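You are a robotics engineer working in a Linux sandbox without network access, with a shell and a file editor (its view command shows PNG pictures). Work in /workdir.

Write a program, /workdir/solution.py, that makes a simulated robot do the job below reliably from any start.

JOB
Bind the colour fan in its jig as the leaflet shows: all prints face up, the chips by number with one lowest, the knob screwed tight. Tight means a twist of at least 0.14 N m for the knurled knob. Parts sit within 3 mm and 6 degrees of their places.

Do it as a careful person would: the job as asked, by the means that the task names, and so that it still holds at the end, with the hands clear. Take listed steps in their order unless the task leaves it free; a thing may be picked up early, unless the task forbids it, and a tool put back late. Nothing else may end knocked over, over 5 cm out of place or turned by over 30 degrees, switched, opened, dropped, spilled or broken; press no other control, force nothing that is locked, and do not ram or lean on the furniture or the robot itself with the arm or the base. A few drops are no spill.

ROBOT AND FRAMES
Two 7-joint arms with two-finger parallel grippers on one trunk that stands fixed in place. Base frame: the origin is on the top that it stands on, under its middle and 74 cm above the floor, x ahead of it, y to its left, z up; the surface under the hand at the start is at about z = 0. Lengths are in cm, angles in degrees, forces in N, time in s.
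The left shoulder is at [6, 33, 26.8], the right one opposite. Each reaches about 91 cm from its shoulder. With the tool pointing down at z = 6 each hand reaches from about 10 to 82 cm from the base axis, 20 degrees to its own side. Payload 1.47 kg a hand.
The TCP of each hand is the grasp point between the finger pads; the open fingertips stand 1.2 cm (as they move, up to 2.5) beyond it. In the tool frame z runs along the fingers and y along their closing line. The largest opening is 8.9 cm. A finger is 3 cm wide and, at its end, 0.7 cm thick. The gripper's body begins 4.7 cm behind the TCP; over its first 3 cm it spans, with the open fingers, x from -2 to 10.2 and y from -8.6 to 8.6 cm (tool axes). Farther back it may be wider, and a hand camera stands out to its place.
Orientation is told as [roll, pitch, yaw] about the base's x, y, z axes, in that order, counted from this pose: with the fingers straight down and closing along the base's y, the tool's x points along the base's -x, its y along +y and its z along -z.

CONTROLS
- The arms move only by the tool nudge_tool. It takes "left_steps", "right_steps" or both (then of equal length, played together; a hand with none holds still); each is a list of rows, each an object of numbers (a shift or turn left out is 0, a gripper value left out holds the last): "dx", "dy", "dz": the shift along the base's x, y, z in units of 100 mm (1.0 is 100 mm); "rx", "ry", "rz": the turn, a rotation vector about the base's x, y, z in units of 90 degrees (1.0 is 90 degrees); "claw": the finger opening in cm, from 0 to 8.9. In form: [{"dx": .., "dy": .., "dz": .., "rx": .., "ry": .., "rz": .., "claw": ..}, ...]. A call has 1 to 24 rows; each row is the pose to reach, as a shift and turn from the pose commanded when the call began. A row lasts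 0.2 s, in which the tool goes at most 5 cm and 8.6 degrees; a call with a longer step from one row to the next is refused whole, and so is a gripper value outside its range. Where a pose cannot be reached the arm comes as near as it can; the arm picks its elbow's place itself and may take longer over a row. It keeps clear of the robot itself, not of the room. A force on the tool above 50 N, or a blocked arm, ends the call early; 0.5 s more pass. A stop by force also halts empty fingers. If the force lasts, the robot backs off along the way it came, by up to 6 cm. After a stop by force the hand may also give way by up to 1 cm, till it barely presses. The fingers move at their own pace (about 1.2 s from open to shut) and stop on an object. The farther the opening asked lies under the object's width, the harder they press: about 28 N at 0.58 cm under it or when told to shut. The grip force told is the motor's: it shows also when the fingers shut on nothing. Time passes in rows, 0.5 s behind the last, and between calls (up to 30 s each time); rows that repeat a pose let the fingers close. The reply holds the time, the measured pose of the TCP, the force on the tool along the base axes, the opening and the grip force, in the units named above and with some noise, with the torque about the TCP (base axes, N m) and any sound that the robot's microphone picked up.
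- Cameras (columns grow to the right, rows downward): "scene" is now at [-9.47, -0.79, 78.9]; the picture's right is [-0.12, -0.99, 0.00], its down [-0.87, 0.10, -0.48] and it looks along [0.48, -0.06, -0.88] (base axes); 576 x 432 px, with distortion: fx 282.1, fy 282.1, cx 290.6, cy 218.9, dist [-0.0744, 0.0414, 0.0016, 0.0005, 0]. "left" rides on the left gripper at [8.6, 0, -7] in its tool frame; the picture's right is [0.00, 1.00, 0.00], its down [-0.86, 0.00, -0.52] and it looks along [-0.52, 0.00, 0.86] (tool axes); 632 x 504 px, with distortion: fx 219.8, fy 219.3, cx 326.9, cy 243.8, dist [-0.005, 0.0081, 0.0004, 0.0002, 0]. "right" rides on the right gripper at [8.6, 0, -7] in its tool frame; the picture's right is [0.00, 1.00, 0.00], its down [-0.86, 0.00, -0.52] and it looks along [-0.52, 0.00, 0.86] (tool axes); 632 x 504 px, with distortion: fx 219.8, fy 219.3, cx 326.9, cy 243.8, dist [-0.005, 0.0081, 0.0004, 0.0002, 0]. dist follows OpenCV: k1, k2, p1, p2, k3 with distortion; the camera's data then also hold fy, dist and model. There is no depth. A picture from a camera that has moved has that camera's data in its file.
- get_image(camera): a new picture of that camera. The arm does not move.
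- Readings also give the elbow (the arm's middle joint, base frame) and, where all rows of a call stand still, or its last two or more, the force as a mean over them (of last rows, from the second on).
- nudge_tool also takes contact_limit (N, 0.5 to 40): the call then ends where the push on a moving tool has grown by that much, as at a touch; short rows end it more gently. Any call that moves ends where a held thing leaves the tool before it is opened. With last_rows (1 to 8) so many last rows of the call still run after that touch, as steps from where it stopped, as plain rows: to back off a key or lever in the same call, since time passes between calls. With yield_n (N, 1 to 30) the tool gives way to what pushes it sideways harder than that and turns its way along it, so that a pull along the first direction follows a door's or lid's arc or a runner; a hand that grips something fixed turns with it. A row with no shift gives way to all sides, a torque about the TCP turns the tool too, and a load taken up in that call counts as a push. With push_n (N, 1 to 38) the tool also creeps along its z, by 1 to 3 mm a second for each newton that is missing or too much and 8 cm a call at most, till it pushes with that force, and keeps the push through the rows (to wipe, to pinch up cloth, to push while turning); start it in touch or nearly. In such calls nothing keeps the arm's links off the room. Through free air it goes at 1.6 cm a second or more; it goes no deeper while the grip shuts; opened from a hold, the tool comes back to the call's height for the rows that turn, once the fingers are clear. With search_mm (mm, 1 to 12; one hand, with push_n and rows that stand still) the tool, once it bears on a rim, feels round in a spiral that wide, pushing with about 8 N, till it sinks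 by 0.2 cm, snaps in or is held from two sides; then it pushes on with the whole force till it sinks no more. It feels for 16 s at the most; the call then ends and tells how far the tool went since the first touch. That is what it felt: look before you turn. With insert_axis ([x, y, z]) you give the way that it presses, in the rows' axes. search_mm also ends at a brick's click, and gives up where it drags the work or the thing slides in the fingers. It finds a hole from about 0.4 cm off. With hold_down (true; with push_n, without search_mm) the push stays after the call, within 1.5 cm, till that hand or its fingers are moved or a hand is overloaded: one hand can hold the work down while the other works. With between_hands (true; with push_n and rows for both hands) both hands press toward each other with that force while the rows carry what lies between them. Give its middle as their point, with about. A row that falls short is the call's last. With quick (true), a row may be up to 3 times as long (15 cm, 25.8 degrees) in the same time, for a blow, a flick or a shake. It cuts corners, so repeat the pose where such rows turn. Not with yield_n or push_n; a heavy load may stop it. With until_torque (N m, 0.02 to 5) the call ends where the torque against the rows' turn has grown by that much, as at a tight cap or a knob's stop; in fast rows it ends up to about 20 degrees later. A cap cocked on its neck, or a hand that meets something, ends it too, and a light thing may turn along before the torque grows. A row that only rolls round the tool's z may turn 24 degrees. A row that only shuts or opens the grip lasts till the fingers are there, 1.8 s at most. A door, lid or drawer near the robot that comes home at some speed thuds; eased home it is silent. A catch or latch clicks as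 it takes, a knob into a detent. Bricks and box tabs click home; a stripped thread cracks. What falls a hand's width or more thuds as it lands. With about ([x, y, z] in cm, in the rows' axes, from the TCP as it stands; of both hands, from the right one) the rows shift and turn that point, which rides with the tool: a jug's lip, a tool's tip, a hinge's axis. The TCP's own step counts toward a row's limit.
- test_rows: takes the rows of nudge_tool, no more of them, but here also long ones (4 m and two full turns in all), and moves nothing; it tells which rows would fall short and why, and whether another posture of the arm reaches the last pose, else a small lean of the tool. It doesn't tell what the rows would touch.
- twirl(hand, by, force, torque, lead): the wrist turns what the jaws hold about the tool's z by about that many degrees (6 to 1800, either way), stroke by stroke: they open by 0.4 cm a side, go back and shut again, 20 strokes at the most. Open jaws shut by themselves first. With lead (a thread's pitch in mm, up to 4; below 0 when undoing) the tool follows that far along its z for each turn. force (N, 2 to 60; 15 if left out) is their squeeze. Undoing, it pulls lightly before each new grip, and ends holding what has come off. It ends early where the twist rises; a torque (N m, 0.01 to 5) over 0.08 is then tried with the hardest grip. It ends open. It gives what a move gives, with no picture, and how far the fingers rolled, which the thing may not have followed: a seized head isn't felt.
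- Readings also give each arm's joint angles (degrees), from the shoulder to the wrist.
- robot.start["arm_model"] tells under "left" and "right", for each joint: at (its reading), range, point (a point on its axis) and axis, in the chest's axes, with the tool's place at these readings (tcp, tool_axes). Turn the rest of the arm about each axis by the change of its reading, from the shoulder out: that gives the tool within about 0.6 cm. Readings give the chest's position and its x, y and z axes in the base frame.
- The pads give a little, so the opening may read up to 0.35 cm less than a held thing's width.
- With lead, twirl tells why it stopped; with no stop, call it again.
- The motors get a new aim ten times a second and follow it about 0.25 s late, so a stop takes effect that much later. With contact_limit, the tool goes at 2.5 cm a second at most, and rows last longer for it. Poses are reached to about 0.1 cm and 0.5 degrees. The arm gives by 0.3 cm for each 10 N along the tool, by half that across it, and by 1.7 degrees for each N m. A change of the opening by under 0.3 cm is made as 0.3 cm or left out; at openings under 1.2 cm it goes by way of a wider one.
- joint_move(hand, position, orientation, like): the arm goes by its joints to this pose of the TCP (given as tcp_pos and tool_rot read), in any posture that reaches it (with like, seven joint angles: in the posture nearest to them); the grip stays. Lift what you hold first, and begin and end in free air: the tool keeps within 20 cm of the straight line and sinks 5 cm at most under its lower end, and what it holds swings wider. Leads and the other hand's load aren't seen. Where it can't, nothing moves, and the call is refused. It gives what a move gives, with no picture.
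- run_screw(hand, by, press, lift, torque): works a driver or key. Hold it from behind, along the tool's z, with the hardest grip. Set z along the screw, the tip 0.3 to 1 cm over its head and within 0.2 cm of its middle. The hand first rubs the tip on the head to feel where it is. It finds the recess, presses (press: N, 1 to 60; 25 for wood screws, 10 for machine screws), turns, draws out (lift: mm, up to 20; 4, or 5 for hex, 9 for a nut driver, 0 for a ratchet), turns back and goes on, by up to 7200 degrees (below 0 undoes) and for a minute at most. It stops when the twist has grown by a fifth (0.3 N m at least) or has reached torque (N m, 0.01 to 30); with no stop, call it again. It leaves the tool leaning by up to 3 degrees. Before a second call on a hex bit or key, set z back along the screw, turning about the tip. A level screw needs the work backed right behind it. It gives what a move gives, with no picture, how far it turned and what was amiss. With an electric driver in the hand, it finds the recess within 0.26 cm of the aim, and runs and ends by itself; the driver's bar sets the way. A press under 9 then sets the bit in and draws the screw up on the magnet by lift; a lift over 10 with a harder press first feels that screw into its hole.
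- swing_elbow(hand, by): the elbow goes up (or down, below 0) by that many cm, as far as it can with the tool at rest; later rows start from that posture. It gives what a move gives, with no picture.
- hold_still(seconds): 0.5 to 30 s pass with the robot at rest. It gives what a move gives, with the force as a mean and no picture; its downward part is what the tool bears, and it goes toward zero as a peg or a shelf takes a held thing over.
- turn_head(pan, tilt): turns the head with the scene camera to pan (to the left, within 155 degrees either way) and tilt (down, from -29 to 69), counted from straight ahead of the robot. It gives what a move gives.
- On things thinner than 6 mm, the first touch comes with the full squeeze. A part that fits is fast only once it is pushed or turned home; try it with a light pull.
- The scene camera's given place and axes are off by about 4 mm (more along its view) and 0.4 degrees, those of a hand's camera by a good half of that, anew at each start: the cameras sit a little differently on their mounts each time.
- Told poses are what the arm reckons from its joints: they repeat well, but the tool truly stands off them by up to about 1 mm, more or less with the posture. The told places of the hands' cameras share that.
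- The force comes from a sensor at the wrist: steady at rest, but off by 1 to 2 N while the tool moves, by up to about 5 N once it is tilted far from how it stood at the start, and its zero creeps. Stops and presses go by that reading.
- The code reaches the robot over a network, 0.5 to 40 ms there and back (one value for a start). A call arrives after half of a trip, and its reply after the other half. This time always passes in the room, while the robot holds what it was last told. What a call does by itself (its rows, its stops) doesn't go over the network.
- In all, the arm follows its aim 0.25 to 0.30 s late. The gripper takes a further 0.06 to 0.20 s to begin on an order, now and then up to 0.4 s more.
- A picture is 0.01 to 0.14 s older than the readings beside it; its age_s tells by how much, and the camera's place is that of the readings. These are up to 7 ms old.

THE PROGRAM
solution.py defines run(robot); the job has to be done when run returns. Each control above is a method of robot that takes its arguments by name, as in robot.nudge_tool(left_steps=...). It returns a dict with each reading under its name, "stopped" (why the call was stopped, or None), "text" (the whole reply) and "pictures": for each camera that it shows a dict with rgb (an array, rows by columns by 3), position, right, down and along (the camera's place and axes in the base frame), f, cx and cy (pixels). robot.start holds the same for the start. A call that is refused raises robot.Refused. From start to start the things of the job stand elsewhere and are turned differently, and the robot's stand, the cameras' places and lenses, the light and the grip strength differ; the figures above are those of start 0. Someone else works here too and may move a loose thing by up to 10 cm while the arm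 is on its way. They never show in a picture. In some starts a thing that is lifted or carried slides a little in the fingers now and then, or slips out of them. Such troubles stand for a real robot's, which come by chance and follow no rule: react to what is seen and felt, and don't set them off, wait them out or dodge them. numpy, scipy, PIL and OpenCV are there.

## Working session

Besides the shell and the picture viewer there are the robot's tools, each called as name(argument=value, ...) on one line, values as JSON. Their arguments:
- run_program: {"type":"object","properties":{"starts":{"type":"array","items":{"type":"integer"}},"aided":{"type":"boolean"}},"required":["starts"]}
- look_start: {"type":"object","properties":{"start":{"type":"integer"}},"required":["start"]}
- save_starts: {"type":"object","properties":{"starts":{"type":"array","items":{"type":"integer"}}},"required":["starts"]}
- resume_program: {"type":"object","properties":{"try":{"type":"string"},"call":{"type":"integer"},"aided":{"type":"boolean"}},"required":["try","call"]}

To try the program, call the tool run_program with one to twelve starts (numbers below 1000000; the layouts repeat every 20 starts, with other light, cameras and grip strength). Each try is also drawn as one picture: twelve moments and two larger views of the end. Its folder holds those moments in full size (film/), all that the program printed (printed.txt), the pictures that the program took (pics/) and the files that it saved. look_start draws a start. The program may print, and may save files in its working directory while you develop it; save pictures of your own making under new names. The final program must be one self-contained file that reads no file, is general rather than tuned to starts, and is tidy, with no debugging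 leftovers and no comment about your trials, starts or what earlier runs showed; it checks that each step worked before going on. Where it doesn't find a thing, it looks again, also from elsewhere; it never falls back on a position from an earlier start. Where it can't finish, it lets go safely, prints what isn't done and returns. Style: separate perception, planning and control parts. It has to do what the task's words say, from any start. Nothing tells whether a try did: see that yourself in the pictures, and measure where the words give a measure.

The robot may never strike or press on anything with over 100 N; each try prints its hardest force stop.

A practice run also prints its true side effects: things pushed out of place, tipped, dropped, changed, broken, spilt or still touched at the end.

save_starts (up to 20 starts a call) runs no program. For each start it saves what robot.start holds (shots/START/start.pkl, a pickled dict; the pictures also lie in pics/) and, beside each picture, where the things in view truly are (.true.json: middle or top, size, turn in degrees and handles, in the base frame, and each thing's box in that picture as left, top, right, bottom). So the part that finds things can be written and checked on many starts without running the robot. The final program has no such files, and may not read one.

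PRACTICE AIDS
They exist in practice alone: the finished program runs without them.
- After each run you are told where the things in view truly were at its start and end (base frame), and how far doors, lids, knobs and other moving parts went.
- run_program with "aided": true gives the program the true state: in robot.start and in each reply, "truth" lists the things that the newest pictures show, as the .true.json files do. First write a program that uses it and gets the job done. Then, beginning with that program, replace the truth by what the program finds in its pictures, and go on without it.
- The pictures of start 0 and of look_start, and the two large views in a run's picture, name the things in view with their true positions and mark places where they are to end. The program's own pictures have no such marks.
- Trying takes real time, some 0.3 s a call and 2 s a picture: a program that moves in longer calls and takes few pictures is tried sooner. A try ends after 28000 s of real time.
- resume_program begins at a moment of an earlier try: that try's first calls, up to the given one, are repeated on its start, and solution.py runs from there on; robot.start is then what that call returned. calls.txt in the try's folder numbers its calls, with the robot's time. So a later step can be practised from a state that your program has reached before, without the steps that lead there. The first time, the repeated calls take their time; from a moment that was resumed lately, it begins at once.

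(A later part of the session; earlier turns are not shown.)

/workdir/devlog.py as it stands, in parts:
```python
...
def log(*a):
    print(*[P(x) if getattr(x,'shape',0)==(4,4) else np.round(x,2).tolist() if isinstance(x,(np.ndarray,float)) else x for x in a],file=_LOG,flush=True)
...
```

```bash
cd /workdir; cat src/30_parts.py src/35_knob.py
```

```text
# =============================================================================
# Perception: the jig and the parts
# =============================================================================

def blueness(colours):
    """Low for wood, brass and yellow; about one for white and steel."""
    return (colours[..., 2] + 2.0) / (colours[..., 0] + 2.0)


def coolness(colours):
    """A shade that sets steel and grey paint off from wood, however they gleam."""
    return 250 * np.clip(blueness(colours), 0.55, 1.1)


def wood_around(view, pose, radius):
    """Near one where a circle round a pose lies mostly on wood."""
    colours = view.colours(apply(pose, ring(radius)))
    red, green, blue = colours.T
    wooden = (red > green) & (green > blue) & (blueness(colours) > 0.25) & (blueness(colours) < 0.93)
    return ramp(wooden.sum() / max(len(wooden), 8), 0.4, 0.7)


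def ring(radius, z=0.0, count=16):
    return Outline.arc(0, 0, z, radius, 0, count).points


def ramp(value, low, high):
    return float(np.clip((value - low) / (high - low), 0, 1))


def correlation(a, b):
    a, b = a - a.mean(), b - b.mean()
    return float((a * b).sum() / max(np.linalg.norm(a) * np.linalg.norm(b), 1e-6))


def best_of(fits):
    return max(fits, key=lambda fit: fit[1], default=(None, 0.0))


def snapped(height, rests, reach):
    """The height of a known surface if one is close, else the height as measured."""
    rest = min(rests, key=lambda rest: abs(rest - height))
    return rest if abs(rest - height) < reach else height


class Jig:
    """Pose: on the table under the middle of the plate, x toward the guides."""

    name = "jig"
    outline = (Outline.rectangle(-7.5, 7.5, -5.5, 5.5, PLATE_TOP, 1.0, (30, 22))
               + Outline.line((3.6, -2.65), (4.85, -2.65), GUIDE_TOP, 5.0, 4)
               + Outline.line((4.85, 2.65), (3.6, 2.65), GUIDE_TOP, 5.0, 4))
    bed = (Outline.line((-3.0, -1.21), (5.2, -1.21), BED_TOP, 1.0, 14)
           + Outline.line((5.2, 1.21), (-3.0, 1.21), BED_TOP, 1.0, 14)
           + Outline.line((-5.2, -1.32), (-3.4, -1.32), BED_TOP, 1.0, 6)
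           + Outline.line((-3.4, 1.32), (-5.2, 1.32), BED_TOP, 1.0, 6))
    empty = (outline + bed + Outline.line((5.22, -1.1), (5.22, 1.1), BED_TOP, 1.0, 6)
             + Outline.line((-5.52, 1.2), (-5.52, -1.2), BED_TOP, 1.0, 6))
    mouth = bed + Outline.line((-3.37, 0.8), (-3.37, -0.8), BED_TOP, 0.5, 10)
    pattern = Pattern(17.5, 13.5, 0.4, WOOD, [(patch(-7.5, 7.5, -5.5, 5.5), PLATE_BLUE)], coolness)

    def guides_shown(self, view, pose):
        """Whether yellow stands where the guides should."""
        for side in (-1, 1):
            colours = view.colours(apply(pose, box((3.7, 4.2, 4.7), side * np.array([1.8, 2.3, 2.8]), (4, 5, 6))))
            if ((blueness(colours) < 0.62) & (colours[:, 1] > 0.75 * colours[:, 0])).sum() < 4:
                return False
        return True

    def fit(self, views, pose, doubt=0.3, tries=6):
        return fit_pose(views, self.outline, pose, (doubt, doubt, 0, 0, 0, 5 * doubt), tries=tries, enough=0.8)

    def calibrate(self, views, pose):
        """From views of the empty jig: the correction of the camera's pose, the jig's pose and the quality."""
        def predict(values, view):
            return self.empty.seen(view, pose @ level(*values[6:8], 0, values[8]), view.told @ offset(values[:6]))
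        values = None
        for count in range(1, len(views) + 1):
            values, quality = fit_edges(views[:count], predict, (0.2,) * 3 + (0.3,) * 3 + (0.4, 0.4, 1.0),
                                        (9, 6, 4, 3, 2), values)
        return offset(values[:6]), pose @ level(*values[6:8], 0, values[8]), quality

    def aim(self, view, pose):
        """The pose by the mouth of the pocket, in a picture that also shows the post over it."""
        return fit_pose([view], self.mouth, pose, (0.08, 0.08, 0, 0, 0, 0.2), (2.5, 2, 2))[0]

    def find(self, view):
        found = []
        for guess in self.pattern.search(view, PLATE_TOP, range(0, 180, 4), 4):
            for turn in (0, 180):
                pose, quality = self.fit([view], raised(guess, 0) @ level(0, 0, 0, turn))
                if self.guides_shown(view, pose):
                    found.append((pose, quality))
        return found


class Part:
    """A part that is found by its outline and told by its colour.

    A kind of part gives `bare`, points that show its own colour, and `beside`, groups of points just
    off its sides. A dropped one lies near `attitude` (roll, pitch, yaw), by `scatter` (shifts, turns).
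    `base` is the height of its pose over its underside.
    """

    sure, likely = 0.65, 0.45
    attitude, level_within = (0, 0, 0), 8.0

    def strangeness(self, tones):
        """How far tones are from the part's own, light and shade allowed for."""
        gaps = tones - tone(self.colour)
        light = gaps.mean(-1)
        return np.linalg.norm(gaps - light[..., None], axis=-1) + 0.4 * np.maximum(np.abs(light + 0.15) - 0.45, 0)

    def contrast(self, view, places, turns):
        """For many poses: how well a patch of the part's shape and colour stands out there."""
        pixels = view.project(places[:, None] + np.vstack([self.bare, *self.beside]) @ turns.transpose(0, 2, 1))
        tones, count = view.sample(pixels, view.tones), len(self.bare)
        own = tones[:, :count].mean(1)
        alike = np.where(view.shows(pixels), 1 / (1 + np.sum((tones - own[:, None]) ** 2, -1) / 0.05), 0.6)
        sides = 1.05 - alike[:, count:].reshape(len(own), len(self.beside), -1).mean(-1)
        return alike[:, :count].mean(1) * sides.prod(1) ** 0.6 / (1 + (self.strangeness(own) / 0.25) ** 2)

    def contrast_at(self, view, pose):
        return self.contrast(view, pose[None, :3, 3], pose[None, :3, :3])[0]

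    def sightings(self, views, pose):
        """Rough poses around an expected one at which the part stands out in all pictures."""
        def poses(values):
            angles = values[:, 3:] + self.attitude + (0, 0, heading(pose))
            return np.r_[pose[:2, 3], 2.4] + values[:, :3], Rotation.from_euler("xyz", angles, degrees=True).as_matrix()
        best = evolve(lambda values: sum(self.contrast(view, *poses(values)) for view in views), self.scatter, 6)
        return list(map(frame, *poses(np.array(best))))

    def survey(self, views, pose):
        """The pose by pictures from several sides, however the part lies near where it was expected."""
        fits = [self.settle(views, pose)]
        if fits[0][1] < 0.72:
            found = [guess for rest in self.rests for guess, quality in self.find(views[-1], rest)
                     if quality > self.likely]
            fits += [self.settle(views, guess) for guess in found + self.sightings(views, pose)]
        return best_of(fits)

    def bedded(self, views, pose, rests):
        """A nearly level pose made level, on the surface close beneath it."""
        if tilt(pose) > self.level_within:
            return pose
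        height = snapped(pose[2, 3] - self.base, rests, self.snap_within) + self.base
        return self.refit(views, level(*pose[:2, 3], height, heading(pose)))[0]


class Strip(Part):
    """A chip or a cover. Pose: in the middle of the printed face, x away from the hole."""

    CELL = 0.15
    rests, sure, likely = (RAIL_TOP, RACK_TOP, TABLE_TOP), 0.6, 0.4
    look_height, level_within, snap_within = 13.0, 2.5, 0.14
    scatter = 3.5, 3.5, 2.0, 40, 14, 45
    body = (Outline.line((-4.1, -1.8), (5.1, -1.8), 0, 0.24, 16) + Outline.line((5.1, 1.8), (-4.1, 1.8), 0, 0.24, 16)
            + Outline.line((5.5, -1.4), (5.5, 1.4), 0, 0.24, 8) + Outline.line((-5.5, 0.6), (-5.5, -0.6), 0, 0.24, 3)
            + Outline.arc(-4.1, 0.4, 0, 1.4, 0.24, 6, 90, 180) + Outline.arc(-4.1, -0.4, 0, 1.4, 0.24, 6, 180, 270)
            + Outline.arc(5.1, -1.4, 0, 0.4, 0.24, 2, 270, 360) + Outline.arc(5.1, 1.4, 0, 0.4, 0.24, 2, 0, 90)
            + Outline.arc(STRIP_HOLE_X, 0, 0, HOLE_WIDTH / 2, 0.24, 12, 360, 0))
    inside = np.vstack([box((-4.2, -3, -1.5, 0, 1.5), (-1.3, 1.3), (0,)), box((-5, -2, 0.8), (0,), (0,))])
    beside = [*(box((-3.8, -2, -0.2, 1.6), (y,), (0,)) for y in (-2.35, 2.35)), box((-6.1, 6.1), (-0.6, 0.6), (0,))]

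    def __init__(self, name, thickness, colour, layers=(), outline=body, ink=None, ink_corner=None):
        """`ink` is the print in cells, from `ink_corner` toward -x (rows) and -y (columns)."""
        def face(x, y):
            return patch(-4.1, 5.5, -1.8, 1.8)(x, y) | (np.hypot(x + 4.1, np.maximum(abs(y) - 0.4, 0)) < 1.4)
        self.name, self.base, self.ink, self.ink_corner = name, thickness, ink, ink_corner
        self.colour = np.array(colour, float)
        self.outline = outline.grown(EDGE_BLOOM)
        self.hull = box((-5.5, 5.5), (-1.8, 1.8), (-thickness, 0))
        self.bare = np.array([point for point in self.inside if not any(shape(*point[:2]) for shape, _ in layers)])
        self.pattern = Pattern(12.4, 5.0, 0.3, WOOD,
                               [(face, colour), (disc(HOLE_WIDTH, STRIP_HOLE_X), (60, 48, 36)), *layers])
        self.back = self if ink is None else Strip(name, thickness, colour)
        self.rivals = []

    @classmethod
    def in_order(cls):
        """Back cover, chips 1 to 12 and title cover."""
        rows = [row.split() for row in NUMBERS.split("\n") if row]
        label, stripe = (2.1, 5.1, -1.5, 1.5), (-2.65, 4.95, 0.55, 1.45)
        chips = []
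        for k, colour in enumerate(CHIP_COLOURS):
            cells = [[".+#".index(cell) / 2 for cell in row[k % 6]] for row in rows[k // 6 * 12:k // 6 * 12 + 12]]
            half = 0.45 if k < 9 else 0.75
            layers = [(patch(*label), PAPER), (patch(3.15, 4.9, -half, half), (105, 105, 105))]
            outline = cls.body if min(colour) > 200 else cls.body + Outline.rectangle(*label, 0, 0, (8, 8))
            chips.append(cls(f"chip {k + 1}", CHIP_THICKNESS, colour, layers, outline,
                             np.pad(cells, ((1, 0), (2, 2))), (5.025, 1.125)))
        for chip in chips:
            chip.rivals = chips
        title = cls("title cover", COVER_THICKNESS, CREAM, [(patch(*stripe), STRIPE_GREEN)],
                    cls.body + Outline.rectangle(*stripe, 0, 0, (10, 3)),
                    np.pad(np.ones((50, 6)), ((3, 2), (1, 4))), (5.3, 1.53))
        return [cls("back cover", COVER_THICKNESS, INK), *chips, title]

    def overturned(self, pose):
        """The pose of the other face."""
        return pose @ frame((0, 0, -self.base), spin(x=180))

    def likeness(self, view, pose, play=0):
        """How well the face agrees with this strip's print, from 0 to 1."""
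        if self.ink is None:
            return self.plainness(view, pose)
        xs, ys = (first - self.CELL * np.arange(-play, count + play)
                  for first, count in zip(self.ink_corner, self.ink.shape))
        face, seen = view.flatten(pose, xs, ys)
        if seen.mean() < 0.7:
            return 0.0
        corner, along, across = view.project(apply(pose, [(4, 0, 0), (4 + self.CELL, 0, 0), (4, self.CELL, 0)]))
        blur = [0.8 / max(np.linalg.norm(step - corner), 0.2) for step in (across, along)]
        ink = cv2.GaussianBlur(self.ink, (0, 0), sigmaX=blur[0], sigmaY=blur[1], borderType=cv2.BORDER_REPLICATE)
        windows = [np.s_[i:i + ink.shape[0], j:j + ink.shape[1]] for i, j in np.ndindex(2 * play + 1, 2 * play + 1)]
        lightness = face[..., 0] if self.rivals else 2 * face[..., 0] - 1.7 * face[..., 1]
        return max(0.0, *(correlation(ink[seen[w]], -lightness[w][seen[w]]) for w in windows))

    def plainness(self, view, pose):
        """Near one for a face of the strip's colour without print."""
        face, seen = view.flatten(pose, np.arange(-3.0, 5.1, 0.15), np.arange(-1.3, 1.31, 0.15))
        if seen.mean() < 0.6:
            return 0.0
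        tones = tone(face * WOOD[1] / view.brightness)
        printed = (tones - cv2.GaussianBlur(tones, (0, 0), 4))[seen].std()
        return ramp(printed, 0.13, 0.07) * ramp(np.percentile(self.strangeness(tones[seen]), 20), 0.4, 0.18)

    def colour_gap(self, view, pose):
        """How far a chip's colour, taken against its white label, is from this chip's; gleam and shade allowed for."""
        body = view.colours(apply(pose, self.bare))
        label = view.colours(apply(pose, box((3.4, 4.0, 4.6), (-1.2, 1.2), (0,))))
        if len(body) < 4 or len(label) < 2:
            return 0.0
        dullest = np.median(body[np.argsort(body.min(-1))[:4]], 0) / (np.median(label, 0) + 1)
        own = self.colour / PAPER
        return min(np.linalg.norm(own + gleam * (1 - own) - dullest / light) + 0.2 * gleam + 0.08 * abs(np.log(light))
                   for gleam, light in product((0, 0.15, 0.3, 0.45), np.geomspace(0.4, 1.8, 14)))

    def fit(self, views, pose, spread, tries=1):
        """The quality is low if the last picture does not show the strip's print."""
        def judge(fitted):
            return ramp(self.likeness(views[-1], fitted), 0.2, 0.85)
        return fit_pose(views, self.outline, pose, spread, tries=tries, judge=judge)

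    def identify(self, views, pose, spread, tries=1):
        """A fit that tries a plain face both ways round, and tells a chip from the others."""
        turns = (0, 180) if self.ink is None else (0,)
        pose, quality = best_of(self.fit(views, pose @ level(0, 0, 0, turn), spread, tries) for turn in turns)
        if self.rivals:
            scores = {chip: chip.likeness(views[-1], pose, 1) - 0.5 * chip.colour_gap(views[-1], pose)
                      for chip in self.rivals}
            quality *= ramp(scores[self] - max(scores.values()), -0.06, -0.01)
        return pose, quality

    def find(self, view, rest):
        return [self.identify([view], guess, (0.2, 0.15, 0, 0, 0, 2), 3)
                for guess in self.pattern.search(view, rest + self.base, range(0, 360, 5), 4)]

    def settle(self, views, pose):
        """Fits either face. A plain one has to stand out, as little else tells it from other things."""
        if sum(view.facing(pose) for view in views) < 0:
            pose = self.overturned(pose)
        views = sorted((view for view in views if view.facing(pose) > 0.2), key=lambda view: view.facing(pose))
        if not views:
            return pose, 0.0
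        spread = 0.3, 0.2, 0.25, 6, 3, 3
        fits = [self.identify(views, pose, spread, 6)] if self.ink is not None else []
        if best_of(fits)[1] < self.sure:
            plain, quality = self.back.identify(views, pose, spread, 6)
            quality *= ramp(max(self.contrast_at(view, plain) for view in views), 0.2, 0.5)
            if self.ink is None:
                return plain, quality
            fits += [(self.overturned(plain), quality ** 1.5), self.identify(views, plain, spread, 3)]
        return best_of(fits)

    def refit(self, views, pose):
        if pose[2, 2] < 0:
            other, quality = self.back.refit(views, self.overturned(pose))
            return self.overturned(other), quality
        return self.identify(views, pose, (0.2, 0.25, 0, 0, 0, 2), 10)

    def in_hand(self, view, pose):
        fitted = self.fit([view], pose, (0.1, 0.04, 0.05, 0.5, 1, 0.4), 3)
        if fitted[1] < 0.8:
            return best_of([fitted, self.fit([view], pose, (0.6, 0.05, 0.3, 1, 6, 0.5), 24)])
        return fitted

    def seated(self, views, pose):
        return self.identify(views, pose, (0.08, 0.05, 0.08, 0.5, 1, 0.5), 4)


class SmallPart(Part):
    """A part whose outline alone might be taken for something else."""

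    snap_within = 0.3

    def judged(self, views, pose, spread, tries):
        pose, quality = self.fit(views, pose, spread, tries)
        return pose, quality * max(self.likeness(view, pose) for view in views)

    def settle(self, views, pose):
        return self.judged(views, pose, (0.15, 0.15, 0.25, 4, 4, 6), 6)

    def refit(self, views, pose):
        spread = np.where(np.abs(pose[2, :3]) < 0.7, 0.15, 0)
        return self.judged(views, pose, (*spread, *np.where(spread, 0, 4)), 4)

    def seated(self, views, pose):
        return self.judged(views, pose, (0.08, 0.08, 0.05, 1, 1, 2), 3)


class Washer(SmallPart):
    """Pose: in the middle of the upper face."""

    name, colour, base = "washer", PAPER, WASHER_THICKNESS
    rests = WASHER_REST, RACK_TOP, TABLE_TOP
    look_height = 8.0
    scatter = 3.5, 3.5, 2.0, 20, 20, 1
    outline = (Outline.arc(0, 0, 0, WASHER_WIDTH / 2, WASHER_THICKNESS, 24)
               + Outline.arc(0, 0, 0, HOLE_WIDTH / 2, WASHER_THICKNESS, 12, 360, 0))
    hull = np.vstack([ring(WASHER_WIDTH / 2, z) for z in (-WASHER_THICKNESS, 0)])
    bare, beside = ring(0.78, count=8), [*np.split(ring(1.5, -0.2, 12), 3), ring(0.1, count=4)]
    pattern = Pattern(3.4, 3.4, 0.15, WOOD, [(disc(WASHER_WIDTH), PAPER), (disc(HOLE_WIDTH), WOOD)])

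    def likeness(self, view, pose):
        """How clearly a white ring stands out from what is around it."""
        face, around = (view.colours(apply(pose, ring(radius))) for radius in (0.82, 1.5))
        if min(len(face), len(around)) < 8:
            return 0.0
        brighter = np.percentile(face.min(-1), 20) / np.percentile(around.min(-1), 65)
        return ramp(brighter, 1.0, 1.3) * ramp(np.median(face.min(-1) / face.max(-1)), 0.5, 0.7)

    def fit(self, views, pose, spread, tries=1):
        return fit_pose(views, self.outline, pose, np.r_[spread[:5], 0], (4, 3, 2, 2), tries)

    def find(self, view, rest):
        fits = [self.judged([view], guess, (0.2, 0.2, 0, 0, 0, 0), 1)
                for guess in self.pattern.search(view, rest + WASHER_THICKNESS, [0], 6)]
        return [(pose, quality * wood_around(view, pose, 1.5)) for pose, quality in fits]

    def in_hand(self, view, pose):
        return self.fit([view], pose, (0.15, 0.03, 0.05, 0.5, 1, 2), 4)


class Post(SmallPart):
    """Pose: under the middle of the head, z along the shank."""

    name, colour, base = "post", STEEL, 0.0
    rests = RACK_TOP, TABLE_TOP
    look_height = 11.0
    attitude, scatter = (93, 0, 0), (4.0, 4.0, 1.0, 10, 1, 120)
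    outline = (Outline.rectangle(-0.8, 0.8, -0.8, 0.8, POST_HEAD_HEIGHT, POST_HEAD_HEIGHT, (7, 7)).with_feet()
               + Outline.flanks(1.2, 4.2, POST_WIDTH / 2, 5) + Outline.flanks(4.65, 5.2, 0.28, 3)
               + Outline.arc(0, 0, POST_LENGTH, 0.2, 0, 6))
    hull = np.vstack([box((-0.8, 0.8), (-0.8, 0.8), (0, POST_HEAD_HEIGHT)), ring(0.25, POST_LENGTH, 4)])
    bare = np.vstack([box((0,), (0,), np.linspace(1.2, 5.1, 7)), box((-0.55, 0.55), (0,), (0.2,))])
    beside = [*(box((x,), (0,), (2, 3, 4, 5)) for x in (-0.8, 0.8)),
              np.array([(0, 0, 6.3), (0, 0, -1.2), (-1.4, 0, 0.2), (1.4, 0, 0.2)])]
    pattern = Pattern(3.2, 3.2, 0.15, WOOD, [(patch(-0.8, 0.8, -0.8, 0.8), STEEL)], coolness)

    def contrast(self, view, places, turns):
        """The shank's sides are where the camera sees them."""
        axes = turns[..., 2]
        across = unit(np.cross(axes, places - view.eye))
        return super().contrast(view, places, np.stack([across, np.cross(axes, across), axes], -1))

    def likeness(self, view, pose):
        return ramp(self.contrast_at(view, pose), 0.03, 0.08)

    def steel_on_wood(self, view, pose):
        """How clearly steel shows at the head and at the tip, with wood around the head."""
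        head = view.colours(apply(pose, box((-0.6, 0.6), (-0.6, 0.6), (POST_HEAD_HEIGHT,))))
        tip = view.colours(apply(pose, np.outer(np.linspace(4.6, 5.4, 5), UP)))
        around = view.colours(apply(pose, ring(1.7)))
        if len(head) < 2 or len(tip) < 3 or len(around) < 6:
            return 0.0
        ground = np.percentile(blueness(around), 60)
        return (ramp(np.median(blueness(head)) / ground, 1.0, 1.2) * ramp(np.median(blueness(tip)) / ground, 1.0, 1.2)
                * wood_around(view, pose, 1.7))

    def fit(self, views, pose, spread, tries=1):
        return fit_pose(views, self.outline, pose, spread, (4, 3, 2, 2), tries, enough=0.8)

    def find(self, view, rest):
        fits = [self.fit([view], raised(guess, rest), (0.15, 0.15, 0, 0, 0, 8), 3)
                for guess in self.pattern.search(view, rest + POST_HEAD_HEIGHT, range(0, 90, 15), 12)]
        return [(pose, quality * self.steel_on_wood(view, pose)) for pose, quality in fits]

    def in_hand(self, view, pose):
        """The two edges of the head's wall lie close together, so the search keeps near each guess."""
        return fit_pose([view], self.outline, pose, (0.12, 0.03, 0.03, 0.5, 1.5, 2), (2, 2, 1.5), 8, enough=0.85)


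class Knob:
    """Pose: in the middle of the knob, z toward its closed top. It is told by its silhouette."""

    name, base = "knob", KNOB_HEIGHT / 2
    rests, sure, likely = (RACK_TOP, TABLE_TOP), 0.65, 0.45
    look_height = 7.5
    hull = np.vstack([ring(radius, z, 28) for radius, z in
                      ((1.12, -KNOB_HEIGHT / 2), (1.21, -0.5), (1.21, 0.46), (1.13, 0.6), (0.9, KNOB_HEIGHT / 2))])
    bearings = ring(1.0, count=32)[:, :2]

    def silhouette(self, view, pose):
        """The bearings in which the blob near a pose shows its own edge, and how far it reaches in them."""
        centre = view.project(pose[:3, 3])
        size = KNOB_WIDTH * view.focal[0] / np.linalg.norm(pose[:3, 3] - view.eye)
        near = [blob for blob in view.brass if np.linalg.norm(blob.mean(0) - centre) < size]
        blob = max(near, key=len, default=np.zeros((1, 2)))
        tips = blob[(blob @ self.bearings.T).argmax(0)]
        own = view.shows(tips + 2.5 * self.bearings) & bool(near)
        return self.bearings[own], np.sum(tips * self.bearings, -1)[own] + 0.2

    def fit(self, views, pose, spread):
        """Refines a pose by a shift (base axes) and a tilt; the quality is low if the shapes differ."""
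        silhouettes = [self.silhouette(view, pose) for view in views]
        if min(len(bearings) for bearings, _ in silhouettes) < 8:
            return pose, 0.0
        # A shift or a swelling of a whole silhouette tells less than its shape does.
        common = [np.c_[bearings, np.ones(len(bearings))] for bearings, _ in silhouettes]
        weights = [np.eye(len(modes)) - 0.8 * modes @ np.linalg.pinv(modes) for modes in common]

        def moved(values):
            return shifted(pose, values[:3]) @ frame(axes=spin(*values[3:]))

        def misses(values):
            points = apply(moved(values), self.hull)
            return np.concatenate([weight @ ((view.project(points) @ bearings.T).max(0) - reach)
                                   for view, (bearings, reach), weight in zip(views, silhouettes, weights)])
        spread = np.array(spread, float)
        values = least_squares(lambda v: np.r_[misses(v), 0.4 * v / spread], np.zeros(5), x_scale=spread,
                               loss="soft_l1", f_scale=0.7, max_nfev=15).x
        pixel = np.mean([np.linalg.norm(pose[:3, 3] - view.eye) / view.focal[0] for view in views])
        return moved(values), ramp(np.abs(misses(values)).mean() * pixel, 0.13, 0.0)

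    def hollowness(self, views, pose):
        """How clearly the hole shows in the lower face (above 0) or fails to (below 0)."""
        votes = 0.0
        for view in views:
            face = self.fit([view], pose, (0.3, 0.3, 0.3, 1, 1))[0] @ frame((0, 0, -KNOB_HEIGHT / 2))
            facing = -view.facing(face)
            hole, rim = (np.log(view.colours(apply(face, np.vstack([ring(radius) for radius in radii])))[:, 1] + 3)
                         for radii in ((0.12, 0.25, 0.38), (0.75,)))
            if facing > 0.3 and len(hole) > 30 and len(rim) > 10:
                darkness = np.percentile(rim, 20) - np.percentile(hole, 10) + 0.6 * hole.std()
                votes += facing * np.clip((darkness - 0.21) / 0.1, -1, 1)
        return votes

    def orient(self, views, pose):
        """The pose with the axis that the silhouettes tell, and the top at the end without a hole."""
        axes = [spin(z=bearing) @ spin(y=slope) for slope, step in ((5, 360), (45, 90), (85, 60))
                for bearing in range(0, 180 if slope > 80 else 360, step)]
        fits = [self.fit(views, frame(pose[:3, 3], axis), (0.5, 0.5, 0.5, 40, 40)) for axis in axes]
        best, quality = best_of(fits)
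        ends = best, best @ frame(axes=spin(x=180))
        return max(ends, key=lambda end: self.hollowness(views, end) + 0.2 * end[:3, 2] @ pose[:3, 2]), quality

    def find(self, view, rest):
        found = []
        for blob in view.brass:
            centre = view.on_plane(blob.mean(0), rest + KNOB_HEIGHT / 2)
            radius = np.linalg.norm(view.project(apply(frame(centre), self.hull)) - blob.mean(0), axis=-1).max()
            if 0.3 < cv2.contourArea(blob.astype(np.float32)) / (np.pi * radius ** 2) < 1.3:
                found.append(self.orient([view], frame(centre)))
        return found

    def survey(self, views, pose):
        """The pose by pictures from several sides."""
        fits = [self.orient(views, pose)]
        if fits[0][1] < self.sure:
            fits += [self.orient(views, guess) for guess, _ in self.find(views[-1], RACK_TOP)]
        return best_of(fits)

    def bedded(self, views, pose, rests):
        """A pose set on the surface close beneath it, and made level if it nearly is."""
        if tilt(pose) < 10:
            pose = frame(pose[:3, 3])
        underside = lowest(pose, self.hull)
        return shifted(pose, UP * (snapped(underside, rests, 0.4) - underside))

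    def refit(self, views, pose):
        doubt = 0.1 if tilt(pose) < 1 else 6
        return self.fit(views, pose, (0.3, 0.3, 0.01, doubt, doubt))

    def in_hand(self, view, pose):
        return self.fit([view], pose, (0.2, 0.2, 0.02, 0.5, 0.5))

    def seated(self, views, pose):
        return self.fit(views, pose, (0.05, 0.05, 0.3, 0.5, 0.5))
```

```bash
cd /workdir; cat src/20_view.py; cat devlog.py chaos.py
```

```text
# =============================================================================
# Perception: pictures, and fitting of known outlines to them
# =============================================================================

def tone(colours):
    return np.log(np.asarray(colours, np.float32) + 15)


class View:
    """One picture with its camera. `mount` corrects the told pose of the camera."""

    def __init__(self, picture, mount=None):
        self.rgb = np.ascontiguousarray(picture["rgb"])
        self.pixels = self.rgb.astype(np.float32)
        u, _, vt = np.linalg.svd(np.array([picture[k] for k in ("right", "down", "along")]).T)
        self.told = frame(picture["position"], u @ vt)
        self.pose = self.told if mount is None else self.told @ mount
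        self.focal = np.array([picture["f"], picture.get("fy", picture["f"])])
        self.centre = np.array([picture["cx"], picture["cy"]])
        self.lens = np.array(picture.get("dist", np.zeros(5)), float)
        self.free = np.ones(self.rgb.shape[:2], np.uint8)
        self.brightness = float(np.median(self.pixels[:300:4, ::4]))
        self.tool = None

    def ride_on(self, tool, opening, margin=5):
        """Marks what the gripper that carries the camera hides."""
        self.tool = tool
        for corners in gripper_hulls(opening):
            self.cover(apply(tool, corners), margin)
        return self

    @property
    def eye(self):
        return self.pose[:3, 3]

    @cached_property
    def tones(self):
        """The smoothed picture in a scale on which light and shade only add a constant."""
        return tone(cv2.GaussianBlur(self.pixels, (0, 0), 1.0) * WOOD[1] / self.brightness)

    @cached_property
    def brass(self):
        """The contours of what has the colour of brass."""
        red, green, blue = np.moveaxis(cv2.GaussianBlur(self.pixels, (0, 0), 0.8) + 1, -1, 0)
        free = self.free > 0
        cast = 0.78 / min(np.median((blue / green)[free]), 0.9)
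        # Colour bleeds from bright spots into the dark beside them.
        bleed = np.maximum(0.2 * cv2.dilate(green, np.ones((7, 7))), 0.14 * self.brightness)
        yellowness = (green - cast * blue) / (green + bleed)
        mask = (yellowness > 0.31) & (green > 0.45 * red) & free
        mask = cv2.morphologyEx(mask.astype(np.uint8), cv2.MORPH_OPEN, np.ones((3, 3)))
        gleam = (green > 0.92 * red) & (red > 235) & (yellowness > 0.03)
        mask[gleam & (cv2.dilate(mask, np.ones((9, 9))) > 0)] = 1
        mask = cv2.morphologyEx(mask, cv2.MORPH_CLOSE, np.ones((3, 3)))
        mask = cv2.morphologyEx(mask, cv2.MORPH_OPEN, cv2.getStructuringElement(cv2.MORPH_ELLIPSE, (5, 5)))
        contours = cv2.findContours(mask, cv2.RETR_EXTERNAL, cv2.CHAIN_APPROX_NONE)[0]
        return [contour[:, 0].astype(float) for contour in contours if cv2.contourArea(contour) > 25]

    def project(self, points, pose=None):
        pose = self.pose if pose is None else pose
        local = (np.asarray(points, float) - pose[:3, 3]) @ pose[:3, :3]
        depth = np.maximum(local[..., 2], 0.2)
        x, y = np.clip(local[..., 0] / depth, -3, 3), np.clip(local[..., 1] / depth, -3, 3)
        k1, k2, p1, p2, k3 = self.lens
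        r2 = np.minimum(x * x + y * y, 4.0)
        gain = 1 + r2 * (k1 + r2 * (k2 + r2 * k3))
        bent = np.stack([x * gain + 2 * p1 * x * y + p2 * (r2 + 2 * x * x),
                         y * gain + 2 * p2 * x * y + p1 * (r2 + 2 * y * y)], -1)
        return bent * self.focal + self.centre

    def ray(self, pixel):
        matrix = np.array([[self.focal[0], 0, self.centre[0]], [0, self.focal[1], self.centre[1]], [0, 0, 1]])
        x, y = cv2.undistortPoints(np.array(pixel, float).reshape(1, 1, 2), matrix, self.lens).ravel()
        return unit(self.pose[:3, :3] @ [x, y, 1.0])

    def on_plane(self, pixel, height):
        ray = self.ray(pixel)
        return self.eye + ray * (height - self.eye[2]) / min(ray[2], -0.05)

    def facing(self, pose):
        """The cosine of the angle at which the plane z = 0 of a pose is seen."""
        return float(pose[:3, 2] @ unit(self.eye - pose[:3, 3]))

    def cover(self, corners, margin=2):
        """Marks what the convex body with these corners hides."""
        hull = cv2.convexHull(self.project(corners).round().astype(np.int32))
        cv2.fillConvexPoly(self.free, hull, 0)
        cv2.polylines(self.free, [hull], True, 0, 2 * margin)

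    def shows(self, pixels, border=3):
        rows, cols = self.free.shape
        u, v = np.moveaxis(np.round(pixels).astype(int), -1, 0)
        inside = (u >= border) & (u < cols - border) & (v >= border) & (v < rows - border)
        return inside & (self.free[np.clip(v, 0, rows - 1), np.clip(u, 0, cols - 1)] > 0)

    def sample(self, pixels, image=None):
        image = self.pixels if image is None else image
        grid = np.asarray(pixels, np.float32)
        flat = grid.reshape(-1, grid.shape[-2], 2) if grid.ndim > 2 else grid[None]
        values = cv2.remap(image, flat, None, cv2.INTER_LINEAR, borderMode=cv2.BORDER_REPLICATE)
        return values.reshape(grid.shape[:-1] + image.shape[2:])

    def colours(self, points):
        """The colours at those of the points that the picture shows."""
        pixels = self.project(points).reshape(-1, 2)
        return self.sample(pixels)[self.shows(pixels)]

    def flatten(self, pose, xs, ys):
        """The plane z = 0 of a pose as a picture (rows along x), and where it is seen."""
        x, y = np.meshgrid(xs, ys, indexing="ij")
        pixels = self.project(apply(pose, np.stack([x, y, 0 * x], -1)))
        return self.sample(pixels), self.shows(pixels)


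def gripper_hulls(opening):
    """Convex bodies (tool frame) that cover the gripper in its own camera."""
    half, tip = opening / 2, fingertip_depth(opening)
    hulls = [box((-4, 3.75), (-4.6, 4.6), (-6.4, -5.0))]
    for side in (-1, 1):
        knuckle = box((-1.5, 1.5), (side * (half + 0.2), side * (half + 2.6)), (tip - 5.4, tip - 3.3))
        pad = box((-1.5, 1.5), (side * half, side * (half + 0.7)), (tip - 3.7, tip))
        root = box((-1.5, 2.0), (side * 1.5, side * 7.5), (-7.5, -6.0))
        hulls += [pad, np.vstack([box((-1.5, 1.5), (side * (half + 0.7),), (tip,)), knuckle]),
                  np.vstack([knuckle, root])]
    return hulls


class Outline:
    """Edge points of a part with their tangents.

    `walls` is the depth of the wall beneath an edge; below zero, the edge is the foot of a wall.
    A point with a radius lies on the axis of a round piece and stands for one of its flanks.
    """

    def __init__(self, points, tangents, walls=0.0, radii=0.0):
        self.points = points
        self.tangents = np.broadcast_to(tangents, points.shape)
        self.walls, self.radii = (np.broadcast_to(np.asarray(v, float), len(points)) for v in (walls, radii))

    def __add__(self, other):
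        return Outline(*(np.concatenate([getattr(self, k), getattr(other, k)])
                         for k in ("points", "tangents", "walls", "radii")))

    @staticmethod
    def line(a, b, z, wall, count):
        a, b = np.array([*a, z], float), np.array([*b, z], float)
        return Outline(a + (np.arange(count)[:, None] + 1) / (count + 1) * (b - a), unit(b - a), wall)

    @staticmethod
    def rectangle(x0, x1, y0, y1, z, wall, counts):
        corners = [(x0, y0), (x1, y0), (x1, y1), (x0, y1), (x0, y0)]
        sides = [Outline.line(corners[k], corners[k + 1], z, wall, counts[k % 2]) for k in range(4)]
        return sum(sides[1:], sides[0])

    @staticmethod
    def arc(x, y, z, radius, wall, count, start=0.0, end=360.0):
        """Counterclockwise for a rim, clockwise for a hole."""
        angles = np.radians(start + (end - start) * (np.arange(count) + 0.5) / count)
        cos, sin = np.cos(angles), np.sin(angles)
        return Outline(np.stack([x + radius * cos, y + radius * sin, z + 0 * cos], -1),
                       np.sign(end - start) * np.stack([-sin, cos, 0 * cos], -1), wall)

    @staticmethod
    def flanks(z0, z1, radius, count):
        points = np.outer(np.linspace(z0, z1, count), UP)
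        return Outline(points, UP, 0, radius) + Outline(points, UP, 0, -radius)

    def grown(self, by):
        return Outline(self.points + by * np.cross(self.tangents, UP), self.tangents, self.walls)

    def with_feet(self):
        return self + Outline(self.points - self.walls[:, None] * UP, self.tangents, -self.walls)

    def seen(self, view, pose, camera=None):
        """Pixels, normals and uncertainty (infinite if hidden). A wall that shows blurs its edge."""
        points, tangents = apply(pose, self.points), self.tangents @ pose[:3, :3].T
        if self.radii.any():
            points = points + self.radii[:, None] * unit(np.cross(tangents, points - view.eye))
        pixels, ahead, foot = view.project(
            [points, points + 0.02 * tangents, points - self.walls[:, None] * pose[:3, 2]], camera)
        normals = unit(ahead - pixels)[:, ::-1] * (-1, 1)
        wall = np.maximum(np.sign(self.walls) * np.sum((foot - pixels) * normals, -1), 0)
        blurred = 0.6 * wall * np.exp(-(wall / 2.5) ** 2) * (self.walls > 0)
        sigma = np.where(self.walls < 0, np.where(wall > 2.5, 0.5, np.inf), np.hypot(0.4, 0.4 * np.minimum(wall, 3.0)))
        return pixels + blurred[:, None] * normals, normals, sigma


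def nearest_edges(view, pixels, normals, reach):
    """For each pixel the way along its normal to the clearest edge close by, and its strength.

    An edge that runs askew counts for less.
    """
    steps = np.arange(-reach - 1.5, reach + 1.6, 0.5)
    across = normals[:, ::-1] * (-1, 1)
    grid = pixels[:, None] + steps[:, None] * normals[:, None]
    before, through, after = (view.sample(grid + k * across[:, None]) for k in (-1.2, 0, 1.2))
    profile = (before + through + after) / 3
    slope = np.linalg.norm(profile[:, 4:] + profile[:, 3:-1] - profile[:, 1:-3] - profile[:, :-4], axis=-1) / 3
    askew = np.linalg.norm(after - before, axis=-1)[:, 3:-3] / 2.4
    left, middle, right, ways = slope[:, :-2], slope[:, 1:-1], slope[:, 2:], steps[3:-3]
    strength = np.where((middle >= left) & (middle >= right), np.maximum(middle - 1.2 * askew, 0), 0)
    pick = np.arange(len(pixels)), (strength * np.exp(-0.5 * (ways / (0.7 * reach)) ** 2)).argmax(1)
    bend = np.maximum(2 * middle[pick] - left[pick] - right[pick], 1e-6)
    return ways[pick[1]] + np.clip(0.25 * (right[pick] - left[pick]) / bend, -0.25, 0.25), strength[pick]


def fit_edges(views, predict, spread, reaches=(6, 4, 2.5, 2), start=None):
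    """Finds the values (near zero, by `spread`) at which predict(values, view) lies on edges.

    Returns them with the share of the visible outline that lies on an edge.
    """
    spread = np.asarray(spread, float)
    values = np.zeros(len(spread)) if start is None else np.array(start, float)
    free = np.flatnonzero(spread > 0)
    for reach in reaches:
        misses, strengths, sigmas, slopes = [], [], [], []
        for view in views:
            pixels, normals, sigma = predict(values, view)
            keep = view.shows(pixels) & np.isfinite(sigma)
            if not keep.any():
                continue
            miss, strength = nearest_edges(view, pixels[keep], normals[keep], reach)
            moved = [predict(values + 1e-3 * np.eye(len(values))[k], view)[0] for k in free]
            slopes.append(np.sum((np.array(moved) - pixels) * normals, -1).T[keep] / 1e-3)
            misses.append(miss)
            strengths.append(strength)
            sigmas.append(sigma[keep])
        if sum(map(len, misses)) < 8:
            return values, 0.0
        miss, strength, sigma, slope = map(np.concatenate, (misses, strengths, sigmas, slopes))
        clear = strength ** 2 / (strength ** 2 + EDGE_STRENGTH ** 2)
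        step = np.zeros(len(free))
        for tolerance in np.geomspace(reach, max(0.2 * reach, 0.5), 6):
            weight = clear / sigma ** 2 / (1 + ((miss - slope @ step) / tolerance) ** 2) ** 2
            step = np.linalg.solve((slope.T * weight) @ slope + np.diag(spread[free] ** -2.0),
                                   (slope.T * weight) @ miss - values[free] / spread[free] ** 2)
        values[free] += step
    on_edge = (np.abs(miss - slope @ step) < 0.6 + sigma) & (strength > 0.5 * EDGE_STRENGTH)
    return values, float(on_edge.mean())


def fit_pose(views, outline, pose, spread, reaches=(5, 3.5, 2.5, 2), tries=1, enough=0.88, judge=None):
    """Refines a pose; `spread` tells how far it may shift and turn along its own axes.

    Further tries begin at scattered poses, until the fit is good enough. `judge` gives a factor
    on the quality of a fitted pose.
    """
    scatter = np.random.default_rng(0).normal(size=(tries, 6)) * spread
    scatter[0] = 0
    best, best_quality = pose, -1.0
    for start in scatter:
        values, quality = fit_edges(views, lambda v, view: outline.seen(view, pose @ offset(v)), spread, reaches, start)
        if judge is not None:
            quality *= judge(pose @ offset(values))
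        if quality > best_quality + 0.02:
            best, best_quality = pose @ offset(values), quality
        if best_quality >= enough:
            break
    return best, best_quality


def evolve(rate, spread, count):
    """A few unlike sets of values (near zero, by `spread`) that rate highest, by random search."""
    random, spread = np.random.default_rng(0), np.asarray(spread, float)
    values = random.normal(size=(20000, len(spread))) * spread
    for kept, reach in zip((600, 400, 250, 150, 100, 60, 40), np.geomspace(0.25, 0.03, 7)):
        parents = values[np.argsort(-rate(values))[:kept]]
        broods = parents[:, None] + random.normal(size=(kept, 24, len(spread))) * spread * reach
        broods[:, 0] = parents
        values = broods[np.arange(kept), rate(broods.reshape(-1, len(spread))).reshape(kept, -1).argmax(1)]
    best = []
    for candidate in values[np.argsort(-rate(values))]:
        if len(best) < count and all(np.linalg.norm((candidate - other) / spread) > 0.5 for other in best):
            best.append(candidate)
    return best


class Pattern:
    """How something flat looks from above, to search pictures for it."""

    def __init__(self, length, width, cell, ground, layers, shade=lambda colours: colours):
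        """`layers` lists (shape, colour); a shape tells for x and y whether they lie in it.

        `shade` turns colours into the values that are compared.
        """
        counts = [2 * round(size / cell / 2) + 1 for size in (length, width)]
        x, y = np.meshgrid(*((np.arange(4 * n) - 2 * n + 0.5) * cell / 4 for n in counts), indexing="ij")
        image = np.full(x.shape + (3,), ground, np.float32)
        for shape, colour in layers:
            image[shape(x, y)] = colour
        self.cell, self.shade = cell, shade
        self.image = cv2.GaussianBlur(shade(cv2.resize(image, counts[::-1], interpolation=cv2.INTER_AREA)), (0, 0), 0.7)

    def search(self, view, height, headings, count):
        """The level poses at this height where the picture is most like the pattern."""
        half = int(min(1.15 * (view.eye[2] - height) + 6, 45.0) / self.cell)
        centre = view.on_plane(view.centre - (0, 50), height)[:2]
        span = np.arange(-half, half + 1) * self.cell
        flat, seen = view.flatten(level(*centre, height), span, span)
        flat[~seen] = np.median(flat[seen], 0)
        flat = cv2.GaussianBlur(self.shade(flat), (0, 0), 0.6)
        # A fine chequer keeps faint shadows from scoring as well as real contrast.
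        chequer = (np.indices(flat.shape)[:2].sum(0) % 2 * 12).astype(np.float32)
        margin = np.array(self.image.shape[:2]) // 2
        peaks = []
        for angle in headings:
            turned = cv2.warpAffine(flat, cv2.getRotationMatrix2D((half, half), -angle, 1), seen.shape)
            score = cv2.matchTemplate(turned + chequer, self.image, cv2.TM_CCOEFF_NORMED)
            for cell in np.argwhere((score == cv2.dilate(score, np.ones((9, 9)))) & (score > 0.3)):
                place = centre + spin(z=angle)[:2, :2] @ (cell + margin - half) * self.cell
                peaks.append((score[tuple(cell)], *place, angle))
        poses = []
        for _, x, y, angle in sorted(peaks, reverse=True):
            if len(poses) < count and all(np.hypot(*(pose[:2, 3] - (x, y))) > 1.5 for pose in poses):
                poses.append(level(x, y, height, angle))
        return poses


def patch(x0, x1, y0, y1):
    return lambda x, y: (x0 < x) & (x < x1) & (y0 < y) & (y < y1)


def disc(diameter, centre=0.0):
    return lambda x, y: np.hypot(x - centre, y) < diameter / 2


# ---- development only ----
import pickle as _pk, time as _tm
_LOG=open('log.txt','w')
def log(*a):
    print(*[P(x) if getattr(x,'shape',0)==(4,4) else np.round(x,2).tolist() if isinstance(x,(np.ndarray,float)) else x for x in a],file=_LOG,flush=True)
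def P(pose):
    return '(%.2f %.2f %.2f | %s)'%(*pose[:3,3],' '.join('%.1f'%a for a in Rotation.from_matrix(pose[:3,:3]).as_euler('xyz',degrees=True)))
_N=[0,0]
_call0=Hand.call
def _call(self,control,**a):
    _N[0]+=1
    try: r=_call0(self,control,**a)
    except Mishap as e:
        log('  #%d'%_N[0],self.side,control,'REFUSED',str(e)[:300]); raise
    s=self.side
    extra=[l for l in r['text'].split('\n') if not l.startswith(('left_','right_','clock','chest','head pan','left joints','right joints','stopped in'))]
    log('  #%d'%_N[0],s[0],control[:5],{k:v for k,v in a.items() if not k.endswith('steps') and k not in('like','hand','position','orientation')} or '','t',r['clock'],*r[s+'_tcp_pos'],'|',*r[s+'_tool_rot'],'F',*r[s+'_force'],'Tz',r[s+'_wrist_torque'][2],'gap',r[s+'_finger_gap'],r[s+'_finger_force'],'q',*np.round(r[s+'_joint angles']).astype(int).tolist(),'STOP' if r['stopped'] else '',(r['stopped'] or '').replace('the force on the tool changed by as much as was asked','TOUCH').replace("; the commanded pose now lies on the row's line, as far along as the tool got",'')[:200],' '.join(extra)[:400])
    return r
Hand.call=_call
_look0=Hand.look
def _look(self,name=''):
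    _N[0]+=1; _N[1]+=1
    v=_look0(self); v.number=_N[1]
    d={k:x for k,x in v.__dict__.items() if k not in('pixels','rgb','free','tones','brass')}; d['png']=cv2.imencode('.png',v.rgb)[1]; d['opening']=self.opening; d['side']=self.side
    _pk.dump(d,open('v%03d.pkl'%_N[1],'wb')); log('  #%d'%_N[0],'look',self.side,'v%03d'%_N[1],name)
    return v
Hand.look=_look
def resumed(robot,s):
    rd=_pk.load(open(f'/workdir/shots/{s}/start.pkl','rb')); L,R=Hand(robot,'left',rd),Hand(robot,'right',rd)
    log('start keys',list(robot.start.keys())); R.call('hold_still',seconds=0.5)
    return L,R

_run0=run
def run(robot):
    import traceback
    t=_tm.process_time()
    try: _run0(robot)
    except Exception: print(traceback.format_exc()[-900:])
    print('cpu %.0f calls %d looks %d'%(_tm.process_time()-t,_N[0],_N[1]))

import os as _os
def checkpoint(job):
    _pk.dump(dict(done=job.done,room=job.room.__dict__,busy=job.busy and job.busy.side,hands={h.side:(h.mount,h.jig,h.camera) for h in (job.left,job.right)},call=_N[0]),open('ck%02d.pkl'%job.done,'wb'))
def resume_from(folder,done,start):
    """Replaces Job's start by a saved state."""
    def init(self,robot):
        self.robot=robot; self.readings=_pk.load(open(f'/workdir/shots/{start}/start.pkl','rb'))
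        self.left,self.right=(Hand(robot,s,self.readings) for s in('left','right'))
        ck=_pk.load(open(f'/workdir/runs/{folder}/ck{done:02d}.pkl','rb'))
        self.steps=assembly_steps(); self.done=ck['done']; self.overviews={}; self.last_seen=None
        self.room=Room(ck['room']['jig']); self.room.__dict__.update(ck['room'])
        for h in (self.left,self.right): h.mount,h.jig,h.camera=ck['hands'][h.side]
        self.busy=ck['busy'] and getattr(self,ck['busy'])
        self.readings.update({k:v for k,v in robot.start.items() if k!='arm_model'}); self.right.call('hold_still',seconds=0.5)
    Job.__init__=init; Job.prepare=lambda self:None
# ---- development only: makes parts drop ----
import json as _js
class CH:
    rng=None; plan={}; step=None; chance=1.0; kinds=('chip','cover'); dropped=set(); near=0.7
_seed=[0]
_init0=Job.__init__
def _init(self,robot):
    _init0(self,robot); CH.rng=np.random.default_rng(int(abs(self.right.pose[0,3]*1000+self.left.pose[1,3]*77))+_seed[0]); CH.job=self
Job.__init__=_init
_insert0=Job.insert
def _insert(self,step,hand):
    name=step.part.name
    if name not in CH.dropped and any(k in name for k in CH.kinds) and CH.rng.random()<CH.chance:
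        CH.dropped.add(name)
        goal=step.place(hand.jig,step.entry+0.6)@inverse(hand.held)
        way=self.way(step,hand,goal); poses=path_through(hand.pose,way,3.5,8.0)
        fine=path_through(way[0],way[1:3],0.25,8.0)
        d=np.array([np.hypot(*(p[:2,3]-goal[:2,3])) for p in fine])
        want=CH.rng.uniform(0.3,9) if CH.rng.random()<CH.near else CH.rng.uniform(0,d.max())
        k=int(np.argmin(abs(d-want))); at=fine[k]
        hand.move(way[0],*([way[1]] if d[k]<np.hypot(*(way[1][:2,3]-goal[:2,3])) else []),at)
        log('CHAOS drop',name,inverse(hand.jig)@hand.pose@hand.held)
        side=hand.side; w=hand.opening
        hand.call('nudge_tool',**{side+'_steps':[{'claw':w+0.9},{}]})
        hand.call('nudge_tool',**{side+'_steps':[{'claw':max(w-0.5,0)},{}]})
        raise Mishap('CHAOS')
    return _insert0(self,step,hand)
Job.insert=_insert
_TN=dict(zip([s.part.name for s in assembly_steps()],['binding post','back cover']+[c+' chip' for c in 'red orange yellow green teal blue purple pink brown grey silver white'.split()]+['title cover','nylon washer','knurled knob']))
_inspect0=Job.inspect
def _inspect(self,part,guess):
    r=_inspect0(self,part,guess)
    log('RESULT',part.name,inverse(self.room.jig)@r[0],r[1])
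    return r
Job.inspect=_inspect
_install0=Job.install
def _install(self,step):
    n=_N[0]; t=self.readings['clock']
    import io,contextlib
    b=io.StringIO()
    try:
        with contextlib.redirect_stdout(b): _install0(self,step)
    finally:
        L=[l.split(': ')[1][:12] for l in b.getvalue().split('\n') if l]
        if len(L)>1 or _N[0]-n>60: print(step.part.name,_N[0]-n,'calls',*L,sep='|')
Job.install=_install
```

```bash
cd /workdir; grep -h REFUSED runs/02[3-7]_start*/log.txt | sed 's/^ *#[0-9]* //' | cut -c1-330 | sort | uniq -c | sort -rn | head -12; grep -l REFUSED runs/02[3-7]_start*/log.txt; cat hl.sh cl.sh
```

```text
     56 right joint_move REFUSED the right arm refused a move (it found no way there; nothing moved)
     23 left joint_move REFUSED the left arm refused a move (it found no way there; nothing moved)
runs/027_start0/log.txt
runs/027_start14/log.txt
runs/027_start16/log.txt
runs/027_start8/log.txt
#!/bin/bash
# hl.sh run start from-pattern to-pattern [cols]
f=$(ls -d runs/$1*_start$2)/log.txt
sed -E 's/ q -?[0-9]+ -?[0-9]+ -?[0-9]+ -?[0-9]+ -?[0-9]+ -?[0-9]+ -?[0-9]+//; s/\{.contact_limit.: 3\}/CL/; s/ Tz [-0-9.]+//; s/ +/ /g; s/stopped in row//; s/\((left|right) hand\)//; s/; the commanded pose is now the measured one//' $f | awk -v p="$3" -v e="$4" 'on&&e!=""&&index($0,e){exit} index($0,p){on=1} on' | cut -c1-${5:-170}
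#!/bin/bash
# cl.sh run start [n]: chaos summary of the last part
f=$(ls -d runs/$1*_start$2)/log.txt
n=$(grep -n "^=====" $f | tail -1 | cut -d: -f1)
tail -n +$n $f | grep -E "CHAOS drop|RESULT|MISHAP|^drag|^fetch|push_n.*contact" | sed -E 's/ q -?[0-9]+ .*(STOP|$)/ \1/; s/.*push_n.* t [0-9.]+ ([-0-9. ]+)\|.* F ([-0-9. ]+) Tz.*/   end \1 F \2/; s/(back cover|title cover|chip [0-9]+) //; s/180.0/180/g; s/ 0\.0/ 0/g' | cut -c1-${4:-130} | head -${3:-30}
```

```bash
cd /workdir; python3 - <<'E'
import re,glob,numpy as np,collections
q=collections.defaultdict(list)
for f in glob.glob('runs/025_start*/log.txt')+glob.glob('runs/027_start*/log.txt'):
    cur=None
    for l in open(f):
        if l.startswith('====='): cur=l.split(' ',1)[1].strip()
        if l.startswith('check'): q[cur].append(float(l.split()[-1]))
for k,v in q.items(): print(k,np.sort(v))
E
```

```text
post [0.58 0.64 0.64 0.66 0.66 0.66 0.68 0.7  0.72 0.72 0.76 0.76 0.8  0.82]
back cover [0.35 0.55 0.68 0.73 0.75 0.75 0.76 0.79 0.8  0.8  0.8  0.81 0.82 0.82
 0.85]
chip 1 [0.62 0.72 0.83 0.89 0.9  0.91 0.91 0.92 0.93 0.93 0.93 0.94 0.94 0.96]
chip 2 [0.65 0.9  0.9  0.91 0.91 0.91 0.92 0.92 0.92 0.92 0.93 0.93 0.93]
chip 3 [0.6  0.89 0.91 0.91 0.92 0.92 0.92 0.93 0.93 0.94 0.94 0.94 0.94]
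chip 4 [0.5  0.83 0.84 0.86 0.87 0.88 0.88 0.88 0.89 0.9  0.9  0.92 0.94]
chip 5 [0.88 0.91 0.92 0.92 0.92 0.93 0.94 0.94 0.94 0.94 0.96]
chip 6 [0.83 0.85 0.9  0.9  0.9  0.9  0.91 0.92 0.92 0.93 0.93]
chip 7 [0.84 0.88 0.88 0.89 0.89 0.92 0.92 0.93 0.93 0.94]
chip 8 [0.9  0.91 0.93 0.93 0.94 0.94 0.95 0.95 0.95 0.96]
chip 9 [0.85 0.89 0.89 0.9  0.9  0.9  0.91 0.92 0.93]
chip 10 [0.75 0.82 0.83 0.83 0.83 0.85 0.85 0.88 0.9 ]
chip 11 [0.93 0.93 0.93 0.93 0.93 0.94 0.94 0.95 0.96]
chip 12 [0.87 0.9  0.9  0.9  0.92 0.93 0.93 0.93 0.94]
title cover [0.8  0.8  0.81 0.82 0.85 0.87 0.87 0.89 0.89]
washer [0.67 0.69 0.72 0.72 0.75 0.75 0.75 0.78 0.78]
knob [0.88 0.88 0.88 0.89 0.9  0.9  0.91 0.91 0.92]
```

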